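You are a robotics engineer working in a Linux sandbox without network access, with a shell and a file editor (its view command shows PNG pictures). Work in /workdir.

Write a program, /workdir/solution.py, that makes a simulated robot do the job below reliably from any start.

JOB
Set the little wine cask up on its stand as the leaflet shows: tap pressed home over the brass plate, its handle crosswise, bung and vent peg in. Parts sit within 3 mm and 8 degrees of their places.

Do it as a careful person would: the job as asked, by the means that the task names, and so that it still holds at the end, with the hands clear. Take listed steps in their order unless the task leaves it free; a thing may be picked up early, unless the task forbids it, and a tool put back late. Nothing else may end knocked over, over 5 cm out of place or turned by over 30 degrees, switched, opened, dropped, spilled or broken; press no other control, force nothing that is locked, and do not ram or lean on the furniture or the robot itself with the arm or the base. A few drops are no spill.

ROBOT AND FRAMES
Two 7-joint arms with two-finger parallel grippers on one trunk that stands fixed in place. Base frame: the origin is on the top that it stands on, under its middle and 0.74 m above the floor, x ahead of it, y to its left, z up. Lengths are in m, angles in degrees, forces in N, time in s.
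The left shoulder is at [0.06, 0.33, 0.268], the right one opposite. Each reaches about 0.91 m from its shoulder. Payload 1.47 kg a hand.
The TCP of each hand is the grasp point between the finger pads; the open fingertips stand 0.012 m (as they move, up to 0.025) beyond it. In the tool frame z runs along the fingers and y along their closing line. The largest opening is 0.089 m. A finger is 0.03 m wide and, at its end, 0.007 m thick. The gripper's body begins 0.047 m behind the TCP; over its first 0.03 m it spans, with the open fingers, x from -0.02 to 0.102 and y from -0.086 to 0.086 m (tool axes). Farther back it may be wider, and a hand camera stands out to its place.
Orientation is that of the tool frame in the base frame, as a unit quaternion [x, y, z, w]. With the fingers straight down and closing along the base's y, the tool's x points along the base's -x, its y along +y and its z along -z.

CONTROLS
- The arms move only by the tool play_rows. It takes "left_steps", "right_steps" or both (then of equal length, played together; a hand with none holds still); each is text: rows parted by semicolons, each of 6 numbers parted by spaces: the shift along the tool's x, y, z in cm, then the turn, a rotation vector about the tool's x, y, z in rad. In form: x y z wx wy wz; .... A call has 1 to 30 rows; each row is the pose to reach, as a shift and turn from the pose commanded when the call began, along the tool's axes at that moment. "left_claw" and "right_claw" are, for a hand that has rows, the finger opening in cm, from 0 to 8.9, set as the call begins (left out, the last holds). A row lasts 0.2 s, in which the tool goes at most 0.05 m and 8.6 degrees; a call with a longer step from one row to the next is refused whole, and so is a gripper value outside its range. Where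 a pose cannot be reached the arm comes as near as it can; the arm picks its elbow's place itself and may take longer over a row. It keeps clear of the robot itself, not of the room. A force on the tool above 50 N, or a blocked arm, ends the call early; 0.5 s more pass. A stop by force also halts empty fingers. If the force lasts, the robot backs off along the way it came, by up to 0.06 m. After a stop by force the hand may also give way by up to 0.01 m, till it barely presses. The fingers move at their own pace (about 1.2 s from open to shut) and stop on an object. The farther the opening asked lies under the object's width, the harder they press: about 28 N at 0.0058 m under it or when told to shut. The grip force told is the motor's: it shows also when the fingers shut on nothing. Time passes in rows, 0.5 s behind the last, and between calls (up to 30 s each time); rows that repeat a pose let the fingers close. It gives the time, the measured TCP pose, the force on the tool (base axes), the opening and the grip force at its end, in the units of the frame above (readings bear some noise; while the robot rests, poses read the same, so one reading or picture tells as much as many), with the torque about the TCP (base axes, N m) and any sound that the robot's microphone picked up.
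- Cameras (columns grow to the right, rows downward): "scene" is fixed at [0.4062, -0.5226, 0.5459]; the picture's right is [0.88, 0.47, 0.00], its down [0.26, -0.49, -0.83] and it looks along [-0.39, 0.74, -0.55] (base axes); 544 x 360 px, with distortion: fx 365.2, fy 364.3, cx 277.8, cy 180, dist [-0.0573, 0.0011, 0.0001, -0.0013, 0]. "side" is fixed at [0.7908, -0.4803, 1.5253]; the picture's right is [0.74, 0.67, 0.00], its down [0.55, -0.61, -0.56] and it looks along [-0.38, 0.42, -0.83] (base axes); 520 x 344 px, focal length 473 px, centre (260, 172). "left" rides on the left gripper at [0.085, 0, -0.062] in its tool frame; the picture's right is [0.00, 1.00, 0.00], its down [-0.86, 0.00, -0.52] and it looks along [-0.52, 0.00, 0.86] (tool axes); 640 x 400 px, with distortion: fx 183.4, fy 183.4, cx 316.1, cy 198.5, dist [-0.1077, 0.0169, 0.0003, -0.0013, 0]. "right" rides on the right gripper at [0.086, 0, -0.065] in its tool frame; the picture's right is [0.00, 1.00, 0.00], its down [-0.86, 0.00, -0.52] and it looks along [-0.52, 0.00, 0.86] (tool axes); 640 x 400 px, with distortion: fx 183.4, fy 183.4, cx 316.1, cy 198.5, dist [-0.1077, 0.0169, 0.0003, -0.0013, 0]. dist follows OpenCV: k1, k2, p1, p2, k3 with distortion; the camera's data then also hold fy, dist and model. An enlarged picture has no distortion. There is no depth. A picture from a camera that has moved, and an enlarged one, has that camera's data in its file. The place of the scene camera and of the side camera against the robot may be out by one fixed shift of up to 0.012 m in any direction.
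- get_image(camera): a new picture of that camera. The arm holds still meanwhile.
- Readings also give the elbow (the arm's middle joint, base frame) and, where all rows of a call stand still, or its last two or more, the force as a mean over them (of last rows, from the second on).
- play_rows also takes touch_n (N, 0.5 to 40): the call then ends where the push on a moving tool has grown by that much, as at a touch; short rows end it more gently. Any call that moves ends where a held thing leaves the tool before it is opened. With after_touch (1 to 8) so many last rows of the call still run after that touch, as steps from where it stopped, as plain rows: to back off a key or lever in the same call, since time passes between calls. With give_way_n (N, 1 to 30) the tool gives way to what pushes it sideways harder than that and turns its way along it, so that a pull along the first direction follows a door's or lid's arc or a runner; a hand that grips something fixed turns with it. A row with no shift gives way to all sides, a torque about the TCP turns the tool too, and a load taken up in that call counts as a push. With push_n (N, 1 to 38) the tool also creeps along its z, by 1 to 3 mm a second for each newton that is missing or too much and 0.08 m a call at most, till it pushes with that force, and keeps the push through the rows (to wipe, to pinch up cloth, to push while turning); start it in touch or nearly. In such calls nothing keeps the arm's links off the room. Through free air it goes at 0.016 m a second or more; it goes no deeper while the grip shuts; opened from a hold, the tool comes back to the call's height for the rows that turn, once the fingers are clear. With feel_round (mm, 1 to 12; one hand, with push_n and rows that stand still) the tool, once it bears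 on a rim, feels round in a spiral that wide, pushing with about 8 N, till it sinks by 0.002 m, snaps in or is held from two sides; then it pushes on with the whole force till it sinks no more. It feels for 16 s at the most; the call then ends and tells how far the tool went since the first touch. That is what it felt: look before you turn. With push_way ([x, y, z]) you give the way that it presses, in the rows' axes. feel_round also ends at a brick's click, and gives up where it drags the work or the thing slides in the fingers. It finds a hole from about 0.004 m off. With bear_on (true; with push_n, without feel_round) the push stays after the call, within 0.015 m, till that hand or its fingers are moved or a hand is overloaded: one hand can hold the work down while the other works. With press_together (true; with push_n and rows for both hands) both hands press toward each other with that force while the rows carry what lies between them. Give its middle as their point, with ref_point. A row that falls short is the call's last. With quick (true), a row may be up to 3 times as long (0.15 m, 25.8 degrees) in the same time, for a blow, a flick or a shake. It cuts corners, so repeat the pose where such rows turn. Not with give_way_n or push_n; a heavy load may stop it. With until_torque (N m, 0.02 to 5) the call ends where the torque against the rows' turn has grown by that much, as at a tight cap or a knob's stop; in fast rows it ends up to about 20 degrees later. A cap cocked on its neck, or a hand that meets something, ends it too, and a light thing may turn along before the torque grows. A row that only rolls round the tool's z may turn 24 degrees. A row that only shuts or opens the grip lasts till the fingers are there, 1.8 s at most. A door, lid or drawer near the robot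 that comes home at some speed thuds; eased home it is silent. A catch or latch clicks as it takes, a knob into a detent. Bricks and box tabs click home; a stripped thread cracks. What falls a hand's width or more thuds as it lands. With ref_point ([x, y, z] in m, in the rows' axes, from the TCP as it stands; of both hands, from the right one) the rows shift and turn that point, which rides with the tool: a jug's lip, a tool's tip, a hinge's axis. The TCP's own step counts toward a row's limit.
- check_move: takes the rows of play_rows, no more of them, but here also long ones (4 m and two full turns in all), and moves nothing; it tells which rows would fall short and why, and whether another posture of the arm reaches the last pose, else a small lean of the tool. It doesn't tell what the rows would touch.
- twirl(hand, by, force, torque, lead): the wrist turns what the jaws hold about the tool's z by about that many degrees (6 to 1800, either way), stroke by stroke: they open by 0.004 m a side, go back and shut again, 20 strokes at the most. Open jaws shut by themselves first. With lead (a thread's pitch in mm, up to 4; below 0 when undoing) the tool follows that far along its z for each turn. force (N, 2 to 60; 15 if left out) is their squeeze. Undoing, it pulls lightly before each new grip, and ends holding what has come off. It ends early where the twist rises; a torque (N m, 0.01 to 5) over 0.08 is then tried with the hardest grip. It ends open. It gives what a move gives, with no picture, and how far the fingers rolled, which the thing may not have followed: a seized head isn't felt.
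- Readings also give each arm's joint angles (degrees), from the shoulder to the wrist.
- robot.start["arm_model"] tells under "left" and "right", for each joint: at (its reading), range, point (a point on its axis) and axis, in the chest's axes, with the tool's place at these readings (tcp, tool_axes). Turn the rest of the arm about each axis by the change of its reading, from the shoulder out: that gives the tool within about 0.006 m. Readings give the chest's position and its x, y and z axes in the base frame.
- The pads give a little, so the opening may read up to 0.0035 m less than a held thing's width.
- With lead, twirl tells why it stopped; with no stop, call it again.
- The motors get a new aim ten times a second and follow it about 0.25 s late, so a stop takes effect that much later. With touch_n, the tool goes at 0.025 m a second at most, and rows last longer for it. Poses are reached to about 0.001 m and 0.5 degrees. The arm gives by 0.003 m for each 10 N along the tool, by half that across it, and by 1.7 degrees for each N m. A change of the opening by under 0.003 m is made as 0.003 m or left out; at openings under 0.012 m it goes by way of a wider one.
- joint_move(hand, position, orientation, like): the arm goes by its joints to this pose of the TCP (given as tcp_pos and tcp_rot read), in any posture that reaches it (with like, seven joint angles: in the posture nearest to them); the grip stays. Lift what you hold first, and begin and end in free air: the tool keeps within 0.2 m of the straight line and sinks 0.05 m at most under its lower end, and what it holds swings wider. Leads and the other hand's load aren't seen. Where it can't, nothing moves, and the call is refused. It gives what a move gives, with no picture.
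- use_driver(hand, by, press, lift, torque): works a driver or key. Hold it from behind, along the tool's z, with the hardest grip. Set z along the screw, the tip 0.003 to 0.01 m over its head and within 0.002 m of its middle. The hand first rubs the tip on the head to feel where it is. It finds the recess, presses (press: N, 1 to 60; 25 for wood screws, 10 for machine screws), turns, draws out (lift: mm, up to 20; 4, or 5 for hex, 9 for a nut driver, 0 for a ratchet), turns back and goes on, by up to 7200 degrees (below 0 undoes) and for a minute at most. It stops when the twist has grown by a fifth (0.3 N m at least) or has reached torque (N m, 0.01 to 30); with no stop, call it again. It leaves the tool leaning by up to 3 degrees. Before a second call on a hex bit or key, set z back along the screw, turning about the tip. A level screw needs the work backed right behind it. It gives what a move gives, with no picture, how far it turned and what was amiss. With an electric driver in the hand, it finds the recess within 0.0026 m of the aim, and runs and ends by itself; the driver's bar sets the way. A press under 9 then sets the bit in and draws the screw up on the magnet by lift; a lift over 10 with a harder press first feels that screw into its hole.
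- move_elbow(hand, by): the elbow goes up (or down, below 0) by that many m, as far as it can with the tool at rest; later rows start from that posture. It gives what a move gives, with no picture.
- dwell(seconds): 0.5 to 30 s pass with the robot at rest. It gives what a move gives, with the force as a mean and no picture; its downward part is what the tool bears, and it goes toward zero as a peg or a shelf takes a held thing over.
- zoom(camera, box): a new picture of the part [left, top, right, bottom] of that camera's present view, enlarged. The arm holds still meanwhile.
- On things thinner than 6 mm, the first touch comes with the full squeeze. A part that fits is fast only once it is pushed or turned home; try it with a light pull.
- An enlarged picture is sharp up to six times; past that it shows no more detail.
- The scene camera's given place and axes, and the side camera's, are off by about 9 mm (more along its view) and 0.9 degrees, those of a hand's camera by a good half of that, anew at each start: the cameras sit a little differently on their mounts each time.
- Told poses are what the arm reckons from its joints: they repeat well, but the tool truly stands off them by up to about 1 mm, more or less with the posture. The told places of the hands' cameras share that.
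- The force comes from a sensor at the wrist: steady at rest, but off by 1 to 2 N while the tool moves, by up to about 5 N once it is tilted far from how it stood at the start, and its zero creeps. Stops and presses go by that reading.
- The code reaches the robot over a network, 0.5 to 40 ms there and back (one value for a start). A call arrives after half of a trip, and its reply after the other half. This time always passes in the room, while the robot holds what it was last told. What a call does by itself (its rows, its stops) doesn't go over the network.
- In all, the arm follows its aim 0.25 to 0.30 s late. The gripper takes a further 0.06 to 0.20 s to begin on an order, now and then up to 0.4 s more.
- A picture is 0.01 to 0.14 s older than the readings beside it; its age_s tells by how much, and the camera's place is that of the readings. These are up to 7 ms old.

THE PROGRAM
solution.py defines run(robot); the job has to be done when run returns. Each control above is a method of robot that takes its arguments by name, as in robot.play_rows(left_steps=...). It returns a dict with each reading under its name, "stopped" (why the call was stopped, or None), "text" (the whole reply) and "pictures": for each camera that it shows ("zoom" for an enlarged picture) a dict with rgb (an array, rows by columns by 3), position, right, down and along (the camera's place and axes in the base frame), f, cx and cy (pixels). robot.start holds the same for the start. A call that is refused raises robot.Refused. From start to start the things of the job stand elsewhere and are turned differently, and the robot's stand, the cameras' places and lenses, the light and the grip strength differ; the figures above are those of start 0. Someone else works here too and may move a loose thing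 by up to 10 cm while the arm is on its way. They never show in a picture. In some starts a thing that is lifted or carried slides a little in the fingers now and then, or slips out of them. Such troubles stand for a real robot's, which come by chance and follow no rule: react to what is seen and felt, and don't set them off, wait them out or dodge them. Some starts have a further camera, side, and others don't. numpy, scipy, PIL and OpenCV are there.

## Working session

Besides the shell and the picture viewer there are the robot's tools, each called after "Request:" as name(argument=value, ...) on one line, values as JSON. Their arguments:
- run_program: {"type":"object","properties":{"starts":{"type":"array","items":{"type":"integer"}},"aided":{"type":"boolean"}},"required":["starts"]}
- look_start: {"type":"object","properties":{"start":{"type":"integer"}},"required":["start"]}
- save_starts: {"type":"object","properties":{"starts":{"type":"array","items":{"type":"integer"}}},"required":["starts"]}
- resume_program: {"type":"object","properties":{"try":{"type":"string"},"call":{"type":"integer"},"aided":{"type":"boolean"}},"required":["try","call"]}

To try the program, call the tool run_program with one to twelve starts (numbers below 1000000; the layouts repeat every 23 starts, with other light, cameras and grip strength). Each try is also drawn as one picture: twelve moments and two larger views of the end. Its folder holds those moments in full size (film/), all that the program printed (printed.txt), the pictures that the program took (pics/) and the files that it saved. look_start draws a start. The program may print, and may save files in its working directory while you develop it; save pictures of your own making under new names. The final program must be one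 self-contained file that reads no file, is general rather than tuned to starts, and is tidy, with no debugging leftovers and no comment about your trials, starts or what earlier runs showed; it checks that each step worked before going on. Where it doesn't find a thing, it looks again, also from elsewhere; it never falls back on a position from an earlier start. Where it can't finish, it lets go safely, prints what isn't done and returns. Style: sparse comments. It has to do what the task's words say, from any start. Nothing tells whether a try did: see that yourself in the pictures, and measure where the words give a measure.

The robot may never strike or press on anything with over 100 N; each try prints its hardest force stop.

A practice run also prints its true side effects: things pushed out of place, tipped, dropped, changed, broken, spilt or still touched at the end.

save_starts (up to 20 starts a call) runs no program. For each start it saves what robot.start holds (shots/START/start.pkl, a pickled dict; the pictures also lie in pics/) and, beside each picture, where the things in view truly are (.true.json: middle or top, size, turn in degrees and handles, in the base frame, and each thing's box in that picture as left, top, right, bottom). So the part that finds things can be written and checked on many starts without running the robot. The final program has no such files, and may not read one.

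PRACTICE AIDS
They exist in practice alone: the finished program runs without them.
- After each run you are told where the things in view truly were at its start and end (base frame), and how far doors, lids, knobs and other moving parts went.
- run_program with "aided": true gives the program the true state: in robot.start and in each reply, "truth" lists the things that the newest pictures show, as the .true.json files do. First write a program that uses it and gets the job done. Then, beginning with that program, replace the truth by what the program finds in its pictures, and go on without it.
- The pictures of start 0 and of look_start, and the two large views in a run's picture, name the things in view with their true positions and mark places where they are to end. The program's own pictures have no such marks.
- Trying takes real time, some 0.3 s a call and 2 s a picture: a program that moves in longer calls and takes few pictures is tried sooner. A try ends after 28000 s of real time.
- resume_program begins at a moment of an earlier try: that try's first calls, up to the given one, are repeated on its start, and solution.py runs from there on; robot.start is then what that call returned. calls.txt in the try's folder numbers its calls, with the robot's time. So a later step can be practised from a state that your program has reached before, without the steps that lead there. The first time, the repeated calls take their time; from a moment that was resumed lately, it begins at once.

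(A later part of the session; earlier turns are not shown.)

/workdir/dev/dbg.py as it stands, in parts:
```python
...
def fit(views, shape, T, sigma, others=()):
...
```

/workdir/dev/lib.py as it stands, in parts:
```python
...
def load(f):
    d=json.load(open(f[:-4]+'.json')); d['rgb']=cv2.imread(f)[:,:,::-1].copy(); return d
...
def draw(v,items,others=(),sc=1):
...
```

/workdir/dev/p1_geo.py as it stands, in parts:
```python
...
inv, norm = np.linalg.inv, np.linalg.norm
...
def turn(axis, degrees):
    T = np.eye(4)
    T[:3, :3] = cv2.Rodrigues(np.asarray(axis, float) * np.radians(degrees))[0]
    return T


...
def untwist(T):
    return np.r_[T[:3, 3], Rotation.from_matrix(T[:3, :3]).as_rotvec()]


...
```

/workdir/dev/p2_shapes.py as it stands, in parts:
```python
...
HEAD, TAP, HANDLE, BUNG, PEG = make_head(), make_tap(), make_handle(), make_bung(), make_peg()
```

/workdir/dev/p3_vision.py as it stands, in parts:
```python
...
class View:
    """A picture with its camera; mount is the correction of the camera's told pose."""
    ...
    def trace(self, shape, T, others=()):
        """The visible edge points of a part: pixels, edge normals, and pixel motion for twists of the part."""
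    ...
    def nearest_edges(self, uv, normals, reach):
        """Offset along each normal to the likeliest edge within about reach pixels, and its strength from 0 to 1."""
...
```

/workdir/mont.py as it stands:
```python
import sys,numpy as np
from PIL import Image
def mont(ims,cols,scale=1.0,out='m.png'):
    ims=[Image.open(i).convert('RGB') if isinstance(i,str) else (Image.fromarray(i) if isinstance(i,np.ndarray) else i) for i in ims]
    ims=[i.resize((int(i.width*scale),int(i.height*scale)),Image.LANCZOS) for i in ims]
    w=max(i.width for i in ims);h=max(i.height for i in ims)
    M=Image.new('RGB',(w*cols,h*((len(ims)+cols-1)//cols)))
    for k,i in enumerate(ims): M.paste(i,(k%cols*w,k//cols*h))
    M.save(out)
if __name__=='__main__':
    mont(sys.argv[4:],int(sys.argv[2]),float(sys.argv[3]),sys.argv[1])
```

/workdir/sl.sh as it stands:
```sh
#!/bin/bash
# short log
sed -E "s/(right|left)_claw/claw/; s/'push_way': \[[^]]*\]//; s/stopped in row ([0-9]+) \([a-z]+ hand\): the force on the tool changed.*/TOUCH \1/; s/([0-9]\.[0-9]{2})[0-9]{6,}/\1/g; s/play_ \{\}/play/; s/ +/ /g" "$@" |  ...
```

```bash
cd /workdir && awk '/>> set_plug/{c++} c==1' runs/020_start0/log.txt | ./sl.sh | grep -v "bung views \[2[34]" | cut -c1-170 | sed -n '14,130p'
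```

```text
 EXC #242 left joint_move (199.7 515.2 230.8 | yaw 90.16 tilt 179.74) the left arm refused: it found no way there; nothing moved | None snap
 #243 t=330.3 l joint {} (165.0 569.2 115.3 | yaw 90.16 tilt 179.68) F [-0.3 0.7 0.9] M [-0.1 -0.05 0.01] op 38.1/0N [ 27. -19. -81. 140. 154. -47. -125.]
 #245 t=332.2 l joint {} (199.3 425.5 229.7 | yaw 35.02 tilt 179.84) F [-0.4 0.8 0.5] M [-0.12 -0.07 0. ] op 38.1/0N [ 32. -45. -36. 147. 154. -74. -132.]
 #247 t=333.9 l joint {} (174.3 475.6 115.0 | yaw 90.40 tilt 180.00) F [-0.4 0.8 0.6] M [-0.12 -0.07 0.01] op 38.1/0N [ 13. -28. -49. 155. 152. -47. -102.]
 #249 t=334.9 l play (175.5 475.1 80.7 | yaw 90.16 tilt 179.89) F [-0.5 0.7 0.9] M [-0.11 -0.06 -0.01] op 38.1/0N 
 #250 t=336.9 l play_ {'touch_n': 5} (174.8 475.8 45.4 | yaw 90.16 tilt 179.89) F [-0.3 0.6 0.6] M [-0.09 -0.04 0.01] op 38.1/0N 
 #251 t=338.4 l play_ {'claw': 0} (175.0 475.4 45.4 | yaw 90.16 tilt 179.89) F [-0.3 0.8 0.6] M [-0.12 -0.05 0.01] op 25.1/28N 
 #252 t=340.8 l play (175.5 475.0 70.2 | yaw 90.16 tilt 179.89) F [-0.5 0.7 0.6] M [-0.1 -0.06 0. ] op 25.1/28N 
 #253 t=343.1 l play (175.3 475.2 240.1 | yaw 90.16 tilt 179.89) F [-0.4 0.7 0.4] M [-0.11 -0.06 -0.01] op 25.1/28N 
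 #254 t=345.2 l joint {} (189.9 284.0 239.9 | yaw 85.24 tilt 177.91) F [-0.3 0.6 0.5] M [-0.09 -0.05 0. ] op 25.1/28N [ 72. -46. -28. 148. 162. -75. -38.]
 #255 t=346.8 l joint {} (205.6 93.4 238.7 | yaw 80.35 tilt 179.54) F [-0.4 0.8 0.5] M [-0.13 -0.06 0.01] op 25.1/28N [114. -13. -48. 124. 170. -65. -29.]
 #256 t=347.7 l play (205.5 93.9 201.6 | yaw 80.35 tilt 179.54) F [-0.3 0.9 0.7] M [-0.12 -0.05 0. ] op 25.1/28N 
 fit106 bung views [257] (205.4 93.8 174.6 | yaw 80.35 tilt 0.57) m 0.91 moved [0.30 -0.10 0.30 | 0.05 0.01 0.00]
>> feed bung #257
 #258 t=348.6 l play (205.1 94.1 197.4 | yaw 80.35 tilt 179.53) F [-0.4 0.9 0.7] M [-0.14 -0.06 0.01] op 25.1/28N 
 #259 t=349.7 l play (205.7 93.4 197.2 | yaw 80.35 tilt 179.53) F [-0.4 0.7 0.5] M [-0.11 -0.06 0.01] op 25.1/27N 
 #260 t=350.9 l play (205.5 93.2 195.1 | yaw 80.35 tilt 179.53) F [-0.5 0.8 0.7] M [-0.13 -0.07 0.01] op 25.1/28N 
 #261 t=352.0 l play (205.5 93.0 194.0 | yaw 80.35 tilt 179.54) F [-0.6 0.5 2.9] M [-0.15 -0.07 0.01] op 25.1/28N 
 #262 t=353.1 l play (205.6 93.0 193.8 | yaw 80.43 tilt 179.53) F [-0.7 1.3 5.9] M [-0.13 -0.04 0.01] op 25.1/28N 
 #263 t=354.3 l play (205.5 93.0 193.8 | yaw 80.43 tilt 179.53) F [-0.5 0.7 1. ] M [-0.14 -0.06 0.01] op 25.1/28N 
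 fit107 bung views [264] (205.7 93.2 166.8 | yaw 80.43 tilt 0.63) m 0.81 moved [0.30 -0.29 0.06 | 0.07 -0.00 0.00]
 #265 t=355.5 l play (204.7 92.6 201.3 | yaw 80.35 tilt 179.54) F [-0.4 0.7 0.3] M [-0.11 -0.05 0. ] op 25.1/28N 
 #266 t=356.5 l play (205.1 93.3 239.3 | yaw 80.35 tilt 179.49) F [-0.4 0.7 0.5] M [-0.11 -0.05 0. ] op 25.1/28N 
 #267 t=357.3 l joint {} (205.3 93.2 239.0 | yaw 80.35 tilt 179.53) F [-0.3 0.8 0.5] M [-0.13 -0.05 0.01] op 25.1/28N [112. -12. -47. 124. 170. -65. -29.]
 #268 t=358.2 l play (205.4 93.2 201.5 | yaw 80.51 tilt 179.53) F [-0.5 0.9 0.6] M [-0.14 -0.07 0.02] op 25.1/28N 
 fit108 bung views [269] (205.5 93.2 174.3 | yaw 80.51 tilt 0.65) m 0.93 moved [-0.17 0.12 -0.24 | -0.05 0.08 0.00]
>> feed bung #269
 #270 t=359.1 l play (205.3 93.5 197.3 | yaw 80.35 tilt 179.49) F [-0.6 0.9 0.5] M [-0.13 -0.08 0.01] op 25.1/28N 
 #271 t=360.2 l play (205.3 93.3 197.4 | yaw 80.35 tilt 179.53) F [-0.5 0.8 0.7] M [-0.13 -0.07 0.01] op 25.1/28N 
 #272 t=361.4 l play (205.1 93.3 195.3 | yaw 80.35 tilt 179.53) F [-0.5 0.8 0.6] M [-0.12 -0.08 0.01] op 25.1/28N 
 #273 t=362.5 l play (205.3 93.2 194.1 | yaw 80.35 tilt 179.49) F [-0.8 1.6 3.8] M [-0.07 -0.04 0. ] op 25.1/28N 
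 #274 t=363.6 l play (205.4 93.1 193.8 | yaw 80.35 tilt 179.53) F [-0.9 1.7 5.3] M [-0.11 -0.04 0.01] op 25.1/28N 
 #275 t=364.8 l play (205.4 93.1 193.8 | yaw 80.35 tilt 179.53) F [-0.6 0.9 0.9] M [-0.13 -0.06 0.01] op 25.1/27N 
 fit109 bung views [276] (205.1 93.4 166.9 | yaw 80.35 tilt 0.51) m 0.86 moved [0.15 0.41 0.34 | -0.11 -0.09 0.00]
 #277 t=366.1 l play (205.1 92.7 200.9 | yaw 80.43 tilt 179.54) F [-0.6 0.8 0.2] M [-0.12 -0.09 0. ] op 25.1/28N 
 #278 t=367.0 l play (205.9 93.3 238.7 | yaw 80.35 tilt 179.49) F [-0.5 0.9 0.2] M [-0.15 -0.08 0.01] op 25.1/27N 
 #279 t=367.9 l joint {} (203.2 83.0 239.0 | yaw 80.43 tilt 179.89) F [-0.5 0.8 0.6] M [-0.13 -0.08 0. ] op 25.1/28N [118. -11. -51. 122. 170. -65. -28.]
 #280 t=368.6 l play (203.4 83.1 235.9 | yaw 80.43 tilt 179.89) F [-0.6 0.9 0.5] M [-0.15 -0.08 0.01] op 25.1/28N 
 fit110 cask views [281] (203.7 91.9 104.2 | yaw 79.31 tilt 1.57) m 0.87 moved [-1.13 0.66 0.77 | -0.20 1.07 -0.96]
 #282 t=369.6 l play (203.0 83.4 239.2 | yaw 80.43 tilt 179.89) F [-0.6 0.9 0.8] M [-0.14 -0.08 0. ] op 25.1/28N 
 #283 t=370.4 l joint {} (204.2 93.8 240.2 | yaw 79.29 tilt 178.66) F [-0.6 0.7 0.7] M [-0.11 -0.09 0.01] op 25.1/28N [117. -15. -50. 125. 168. -65. -27.]
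 #284 t=371.4 l play (204.4 94.9 201.5 | yaw 79.45 tilt 178.66) F [-0.6 0.9 0.9] M [-0.14 -0.1 0.01] op 25.1/28N 
 fit111 bung views [285] (204.6 94.3 174.5 | yaw 79.45 tilt 1.47) m 0.86 moved [-0.24 -0.53 -0.10 | 0.13 0.02 -0.00]
>> feed bung #285
 #286 t=372.3 l play (204.6 94.6 197.7 | yaw 79.45 tilt 178.66) F [-0.6 0.6 0.8] M [-0.1 -0.08 0.01] op 25.1/28N 
 #287 t=373.4 l play (204.6 94.7 197.8 | yaw 79.45 tilt 178.66) F [-0.7 0.7 0.7] M [-0.11 -0.1 0.01] op 25.1/28N 
 #288 t=374.6 l play (204.3 94.2 196.4 | yaw 79.45 tilt 178.66) F [-0.6 1. 0.7] M [-0.15 -0.1 0.01] op 25.1/28N 
 #289 t=375.7 l play (204.3 93.8 194.5 | yaw 79.45 tilt 178.60) F [-0.4 -0.1 1.9] M [-0.14 -0.08 0.03] op 25.1/29N 
 #290 t=376.9 l play (204.4 93.4 193.6 | yaw 79.45 tilt 178.44) F [-0.1 -0.7 5.3] M [-0.15 -0.08 0.02] op 25.1/28N 
 #291 t=378.0 l play (204.3 93.6 193.7 | yaw 79.45 tilt 178.60) F [ 0. -0.2 0.9] M [-0.18 -0.08 0.01] op 25.1/28N 
 fit112 bung views [292] (204.4 93.3 166.9 | yaw 79.45 tilt 1.47) m 0.94 moved [0.24 0.21 0.18 | -0.06 -0.05 -0.00]
 #293 t=379.3 l play (204.2 94.6 201.9 | yaw 79.45 tilt 178.66) F [-0.5 0.7 0.7] M [-0.11 -0.08 0. ] op 25.1/28N 
 #294 t=380.2 l play (204.5 94.0 240.2 | yaw 79.45 tilt 178.66) F [-0.6 1. 0.6] M [-0.16 -0.08 0.01] op 25.1/28N 
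 #295 t=381.0 l joint {} (204.8 94.1 239.7 | yaw 79.45 tilt 178.69) F [-0.5 0.7 0.7] M [-0.11 -0.07 0.01] op 25.1/28N [113. -14. -47. 125. 169. -64. -29.]
 #296 t=382.0 l play (204.5 93.9 202.4 | yaw 79.45 tilt 178.66) F [-0.5 0.8 1.1] M [-0.13 -0.07 0.01] op 25.1/28N 
 fit113 bung views [297] (204.4 93.7 175.2 | yaw 79.45 tilt 1.47) m 0.89 moved [0.04 0.15 -0.35 | -0.04 0.06 -0.00]
>> feed bung #297
 #298 t=382.9 l play (204.6 94.0 198.0 | yaw 79.45 tilt 178.66) F [-0.4 0.8 0.7] M [-0.13 -0.06 0.01] op 25.1/27N 
 #299 t=384.0 l play (204.6 94.1 198.1 | yaw 79.45 tilt 178.66) F [-0.2 0.8 0.7] M [-0.12 -0.04 0.01] op 25.1/28N 
 #300 t=385.1 l play (204.4 93.9 196.3 | yaw 79.45 tilt 178.66) F [-0.4 0.7 0.9] M [-0.11 -0.06 0.01] op 25.1/28N 
 #301 t=386.3 l play (204.4 93.3 194.5 | yaw 79.45 tilt 178.60) F [-0.5 -0.4 2.9] M [-0.14 -0.08 0.04] op 25.1/28N 
 #302 t=387.4 l play (204.5 93.1 194.0 | yaw 79.45 tilt 178.44) F [-0.3 -0.4 4.7] M [-0.19 -0.06 0.03] op 25.1/27N 
 #303 t=388.6 l play (204.3 93.1 192.7 | yaw 79.45 tilt 178.44) F [ 0.1 -0.1 5.5] M [-0.19 -0.05 0.02] op 25.1/28N 
 #304 t=389.7 l play (204.3 93.0 192.6 | yaw 79.45 tilt 178.56) F [-0.2 0.2 1.1] M [-0.16 -0.05 0.03] op 25.1/28N 
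 fit114 bung views [305] (204.4 92.8 165.3 | yaw 79.45 tilt 1.54) m 0.88 moved [0.12 -0.22 -0.14 | 0.03 -0.03 0.00]
 #306 t=391.1 l play_ {'claw': 3.40} (204.3 93.0 192.6 | yaw 79.45 tilt 178.56) F [-0.4 0.8 0.8] M [-0.13 -0.05 0.01] op 34.4/0N 
 #307 t=391.9 l play (204.4 93.5 207.0 | yaw 79.45 tilt 178.60) F [-0.4 1. 0.9] M [-0.15 -0.06 0. ] op 34.4/0N 
 #308 t=393.4 l play_ {'claw': 0} (204.4 93.5 206.8 | yaw 79.45 tilt 178.60) F [-0.3 0.9 0.8] M [-0.13 -0.04 0. ] op 0.0/20N 
 #309 t=395.1 l play_ {'touch_n': 3} (204.0 93.9 201.3 | yaw 79.45 tilt 178.60) F [-0.5 1.2 1.4] M [-0.15 -0.1 0.02] op 0.0/23N TOUCH 6
 #310 t=396.2 l play (204.4 93.8 200.9 | yaw 79.45 tilt 178.56) F [-1.1 1.8 5.8] M [-0.13 -0.06 0.01] op 0.0/20N 
 #311 t=397.4 l play (204.3 93.7 200.8 | yaw 79.45 tilt 178.56) F [-1.2 2.5 8.7] M [-0.09 -0.04 0. ] op 0.0/22N 
 #312 t=398.5 l play (204.7 93.0 199.6 | yaw 79.45 tilt 178.56) F [-1.2 2.4 10.9] M [-0.09 -0.06 0.01] op 0.0/22N 
 #313 t=399.7 l play (204.5 93.1 198.8 | yaw 79.45 tilt 178.44) F [-0.9 2.1 14.4] M [-0.06 -0.07 0.01] op 0.0/22N 
 #314 t=400.8 l play (204.6 93.0 198.2 | yaw 79.45 tilt 178.44) F [-1. 3. 17.1] M [-0.09 -0.03 0.01] op 0.0/22N 
 #315 t=402.0 l play (204.7 92.6 196.7 | yaw 79.45 tilt 178.44) F [-1.1 4.1 20.6] M [-0.07 -0.01 0. ] op 0.0/22N 
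 #316 t=403.1 l play (204.7 92.4 195.9 | yaw 79.45 tilt 178.51) F [-1.3 4.4 22.4] M [-0.06 -0.03 0.01] op 0.0/22N 
 #317 t=404.2 l play (204.8 92.6 193.6 | yaw 79.45 tilt 178.51) F [-1.2 4.2 22.4] M [-0.04 0.01 0.01] op 0.0/22N 
 #318 t=405.4 l play (204.7 92.4 191.9 | yaw 79.45 tilt 178.51) F [-1.5 4.1 22.3] M [-0.03 -0.02 0.01] op 0.0/22N 
 #319 t=406.5 l play (204.8 92.2 191.5 | yaw 79.45 tilt 178.51) F [-2.2 4.8 26.3] M [ 0.03 -0.04 0.01] op 0.0/21N 
 #320 t=407.9 l play (205.2 91.4 195.8 | yaw 79.45 tilt 178.60) F [-0.4 0.9 0.7] M [-0.15 -0.06 0.01] op 0.0/20N 
 #321 t=408.8 l play (205.5 91.6 225.4 | yaw 79.45 tilt 178.44) F [-0.5 0.9 0.7] M [-0.14 -0.07 0. ] op 0.0/20N 
 #322 t=410.4 l play_ {'claw': 3.0} (205.6 91.7 225.3 | yaw 79.46 tilt 178.25) F [-0.4 0.8 0.8] M [-0.13 -0.06 0.01] op 30.1/0N 
 #323 t=411.2 l joint {} (206.2 102.9 236.2 | yaw 79.29 tilt 179.74) F [-0.6 0.7 0.7] M [-0.1 -0.09 0.01] op 30.1/0N [111. -14. -45. 126. 169. -64. -29.]
 fit115 bung views [324] (205.3 91.8 156.8 | yaw 79.30 tilt 1.05) m 0.89 moved [-1.21 -1.39 0.63 | 0.12 -0.56 0.00]
== after set_plug bung #324 bung [-1.21 -1.39 0.63 | 0.12 -0.56 0.00]
```

```bash
cd /workdir && ls runs/020_start3/pics | sed -n '9,30p'; grep -h -A3 "fit0[0-9][0-9] tap views" runs/020_start[025]/log.txt | grep "touch_n': 5" | ./sl.sh; nproc; free -g | head -2; du -sh runs; df -h /workdir | tail -1
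```

```text
004_right.json
004_right.png
007_zoom.json
007_zoom.png
009_zoom.json
009_zoom.png
012_zoom.json
012_zoom.png
014_zoom.json
014_zoom.png
023_zoom.json
023_zoom.png
026_zoom.json
026_zoom.png
028_zoom.json
028_zoom.png
030_zoom.json
030_zoom.png
035_right.json
035_right.png
039_zoom.json
039_zoom.png
 #145 t=212.3 l play_ {'touch_n': 5} (177.1 376.5 46.2 | yaw 79.73 tilt 163.94) F [-0.2 0.6 0.9] M [-0.1 -0.02 0.02] op 28.5/0N TOUCH 5
 #159 t=220.9 l play_ {'touch_n': 5} (226.3 377.2 46.6 | yaw 79.87 tilt 164.11) F [0.4 0.2 0.4] M [-0.07 0.08 0. ] op 29.3/0N TOUCH 5
 #154 t=211.3 l play_ {'touch_n': 5} (226.6 378.1 46.2 | yaw 79.90 tilt 164.10) F [ 0.3 -0.6 0.3] M [ 0.12 0.09 -0.03] op 29.3/0N TOUCH 6
2
               total        used        free      shared  buff/cache   available
Mem:               3           0           3           0           0           3
422M	runs
/dev/vda        252G  2.0G   80G   3% /
```

```bash
cd /workdir && cat >> dev/lib.py <<'EOF'
import pickle
def fits(run):
    """all logged fits of a run: k -> dict"""
    calls=[l.split() for l in open(f'{run}/calls.txt')]
    ns=[int(c[0]) for c in calls if c[-1] in('zoom','get_image')]
    files=sorted(f for f in glob.glob(f'{run}/pics/*.png') if not os.path.basename(f).startswith('000'))
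    assert len(ns)==len(files),(len(ns),len(files))
    fn=dict(zip(ns,files)); out={}
    with open(f'{run}/fits.pkl','rb') as f:
        while True:
            try: k,vs,name,T,sigma,others,found,m=pickle.load(f)
            except EOFError: break
            out[k]=dict(k=k,vs=vs,name=name,T=T,sigma=sigma,others=others,found=found,m=m,files=[fn.get(v[0]) for v in vs])
    return out
SHAPES={s.name:s for s in globals().values() if isinstance(s,Shape)}
def views_of(d):
    out=[]
    for (n,mount,tool,opening),f in zip(d['vs'],d['files']):
        p=load(f); v=View(p,mount,tool,opening); v.rgb=p['rgb']; out.append(v)
    return out
def others_of(d): return [(SHAPES[n],P) for n,P in d['others']]
def tw(T):
    v = untwist(T); return '[%.2f %.2f %.2f | %.2f %.2f %.2f]' % (*(v[:3] * 1000), *np.degrees(v[3:]))
EOF
cat > dev/t6.py <<'EOF'
from lib import *
ims=[]
for run,k in (('020_start3',58),('020_start3',60),('020_start0',59),('020_start2',68),('020_start5',73)):
    d=fits('/workdir/runs/'+run)[k]; vs=views_of(d); o=others_of(d)
    res=[]
    for yaw in (-15,-10,-5,0,5,10,15):
        t=time.time()
        T,m=fit(vs,TAP,d['T']@turn(Z,yaw),d['sigma'],o)
        res.append((m,T)); print(run,k,yaw,'%.3f'%m,tw(inv(d['T'])@T),'%.2fs'%(time.time()-t))
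    ims.append(draw(vs[0],[(TAP,max(res,key=lambda r:r[0])[1])],o))
mont(ims,3,0.8,'/workdir/m.png')
EOF
cd dev && python3 t6.py
```

```text
020_start3 58 -15 0.642 [0.89 0.59 -5.80 | -0.50 -2.27 -12.99] 0.20s
020_start3 58 -10 0.732 [1.13 0.54 -5.70 | -0.50 -2.40 -6.16] 0.11s
020_start3 58 -5 0.752 [1.10 0.57 -5.71 | -0.48 -2.40 -6.06] 0.09s
020_start3 58 0 0.669 [1.26 0.51 -5.61 | -0.47 -2.25 1.41] 0.09s
020_start3 58 5 0.639 [1.38 0.51 -5.54 | -0.50 -1.91 5.07] 0.10s
020_start3 58 10 0.645 [1.39 0.51 -5.50 | -0.50 -1.69 8.76] 0.10s
020_start3 58 15 0.660 [1.37 0.53 -5.51 | -0.51 -1.50 14.26] 0.10s
020_start3 60 -15 0.652 [0.23 0.10 0.36 | -0.17 -0.14 -13.98] 0.13s
020_start3 60 -10 0.758 [0.32 0.08 0.39 | -0.19 -0.18 -7.72] 0.10s
020_start3 60 -5 0.760 [0.32 0.10 0.39 | -0.20 -0.18 -7.62] 0.09s
020_start3 60 0 0.707 [0.32 0.09 0.40 | -0.18 -0.02 0.13] 0.10s
020_start3 60 5 0.705 [0.31 0.10 0.40 | -0.18 0.01 4.05] 0.10s
020_start3 60 10 0.739 [0.31 0.09 0.39 | -0.18 -0.03 11.45] 0.10s
020_start3 60 15 0.747 [0.30 0.10 0.39 | -0.18 0.09 13.65] 0.08s
020_start0 59 -15 0.738 [0.14 -0.20 -0.15 | -0.38 -0.02 -15.11] 0.11s
020_start0 59 -10 0.692 [0.08 -0.19 -0.19 | -0.39 -0.12 -7.69] 0.11s
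020_start0 59 -5 0.725 [0.03 -0.18 -0.21 | -0.37 -0.07 -4.71] 0.09s
020_start0 59 0 0.904 [-0.02 -0.17 -0.24 | -0.38 -0.08 0.22] 0.10s
020_start0 59 5 0.783 [-0.02 -0.16 -0.22 | -0.37 0.16 4.71] 0.09s
020_start0 59 10 0.819 [-0.06 -0.16 -0.24 | -0.37 0.18 8.61] 0.09s
020_start0 59 15 0.813 [-0.08 -0.15 -0.25 | -0.35 0.24 13.45] 0.10s
020_start2 68 -15 0.735 [-0.27 0.45 0.09 | -0.98 -0.63 -13.80] 0.11s
020_start2 68 -10 0.690 [-0.24 0.44 0.12 | -0.99 -0.38 -8.01] 0.10s
020_start2 68 -5 0.705 [-0.18 0.43 0.16 | -0.98 -0.24 -4.29] 0.08s
020_start2 68 0 0.826 [-0.07 0.42 0.18 | -0.97 -0.42 0.23] 0.08s
020_start2 68 5 0.748 [-0.01 0.42 0.24 | -1.00 -0.06 5.38] 0.09s
020_start2 68 10 0.758 [-0.00 0.41 0.24 | -0.99 -0.00 9.62] 0.08s
020_start2 68 15 0.789 [0.08 0.42 0.29 | -1.03 0.22 14.03] 0.09s
020_start5 73 -15 0.746 [0.04 -0.11 -0.34 | -0.39 -0.29 -16.16] 0.11s
020_start5 73 -10 0.701 [0.07 -0.12 -0.31 | -0.40 -0.16 -8.69] 0.11s
020_start5 73 -5 0.733 [0.05 -0.11 -0.31 | -0.39 -0.08 -4.62] 0.09s
020_start5 73 0 0.894 [0.00 -0.10 -0.35 | -0.40 -0.17 0.75] 0.09s
020_start5 73 5 0.741 [-0.01 -0.10 -0.33 | -0.40 0.10 3.92] 0.09s
020_start5 73 10 0.796 [-0.01 -0.10 -0.34 | -0.38 0.03 10.14] 0.09s
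020_start5 73 15 0.819 [-0.04 -0.09 -0.35 | -0.40 0.11 14.49] 0.09s
```

View /workdir/m.png

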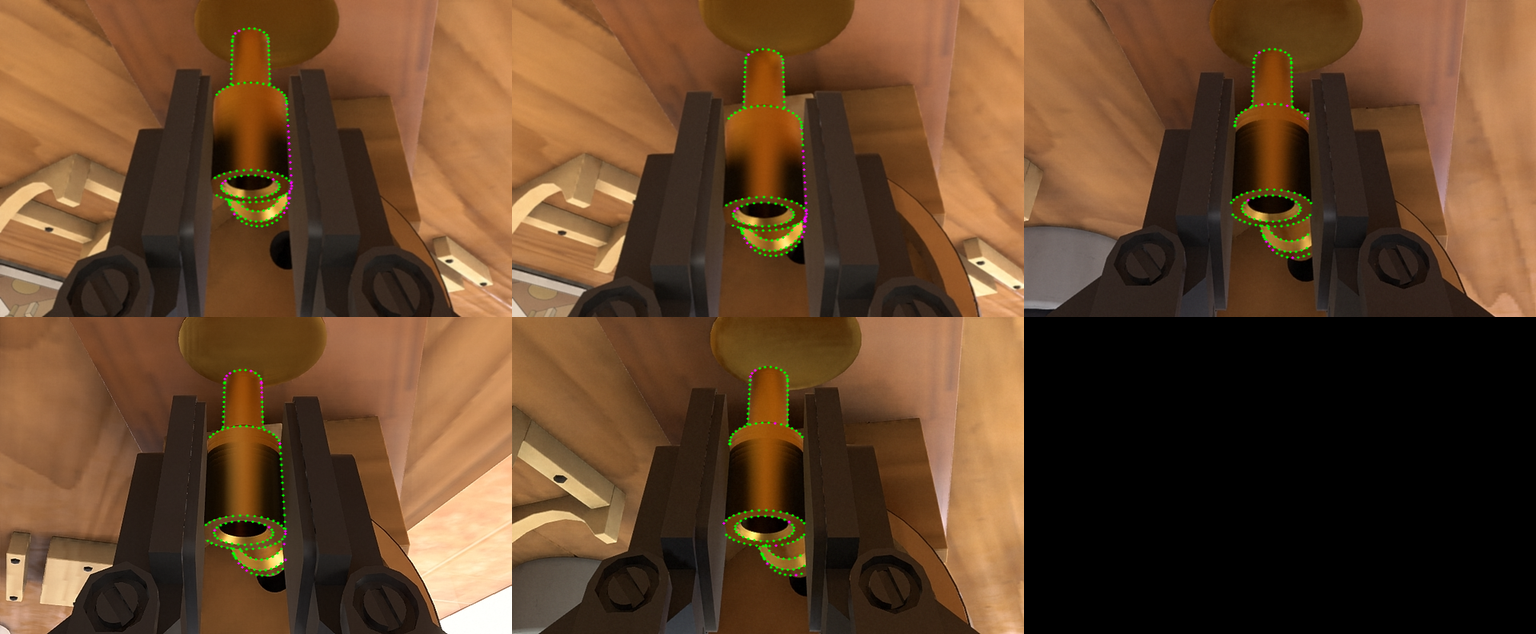

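```bash
cd /workdir && cat > dev/t6.py <<'EOF'
from lib import *
def ev(views,shape,T,others):
    v=views[0]; uv,n,r=v.trace(shape,T,others); o,s=v.nearest_edges(uv,n,2)
    h=np.minimum(1, s / 0.6) * np.exp(-0.5 * (o / 1.2) ** 2)
    return (h-0.4).sum(), len(h)
for run,k in (('020_start3',58),('020_start3',60),('020_start3',66),('020_start0',59),('020_start2',68),('020_start5',73)):
    d=fits('/workdir/runs/'+run)[k]; vs=views_of(d); o=others_of(d)
    s=''
    for yaw in (-12,-8,-4,0,4,8,12):
        T,m=fit(vs,TAP,d['T']@turn(Z,yaw),d['sigma'],o)
        s+=' | %.1f: %.2f %.0f/%d'%(np.degrees(untwist(inv(d['T'])@T)[5]),m,*ev(vs,TAP,T,o))
    print(run,k,s)
EOF
cd dev && python3 t6.py
```

```text
020_start3 58  | -11.3: 0.67 48/166 | -6.1: 0.74 68/173 | -6.0: 0.75 69/171 | 1.4: 0.67 46/155 | 2.3: 0.67 46/155 | 6.7: 0.66 42/150 | 13.3: 0.65 41/144
020_start3 60  | -10.7: 0.61 31/161 | -7.7: 0.76 72/175 | -3.7: 0.69 51/161 | 0.1: 0.71 51/155 | 4.0: 0.70 49/150 | 6.1: 0.70 48/147 | 11.8: 0.73 53/144
020_start3 66  | -13.0: 0.68 50/165 | -7.8: 0.77 72/173 | -2.6: 0.68 49/159 | -0.1: 0.70 50/155 | 3.7: 0.70 48/150 | 6.9: 0.70 47/147 | 11.7: 0.74 54/142
020_start0 59  | -14.3: 0.73 51/158 | -7.7: 0.69 48/162 | -4.6: 0.73 52/156 | 0.2: 0.90 74/146 | 5.0: 0.79 56/142 | 8.4: 0.82 57/137 | 12.3: 0.83 59/135
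020_start2 68  | -12.4: 0.72 54/168 | -6.0: 0.72 57/174 | -3.0: 0.71 54/169 | 0.2: 0.83 73/161 | 5.2: 0.74 54/154 | 7.8: 0.77 57/152 | 11.9: 0.76 57/148
020_start5 73  | -11.8: 0.68 48/163 | -8.5: 0.71 50/160 | -3.4: 0.73 50/146 | 0.8: 0.89 72/143 | 0.8: 0.89 72/143 | 8.6: 0.77 52/135 | 13.0: 0.80 53/128
```

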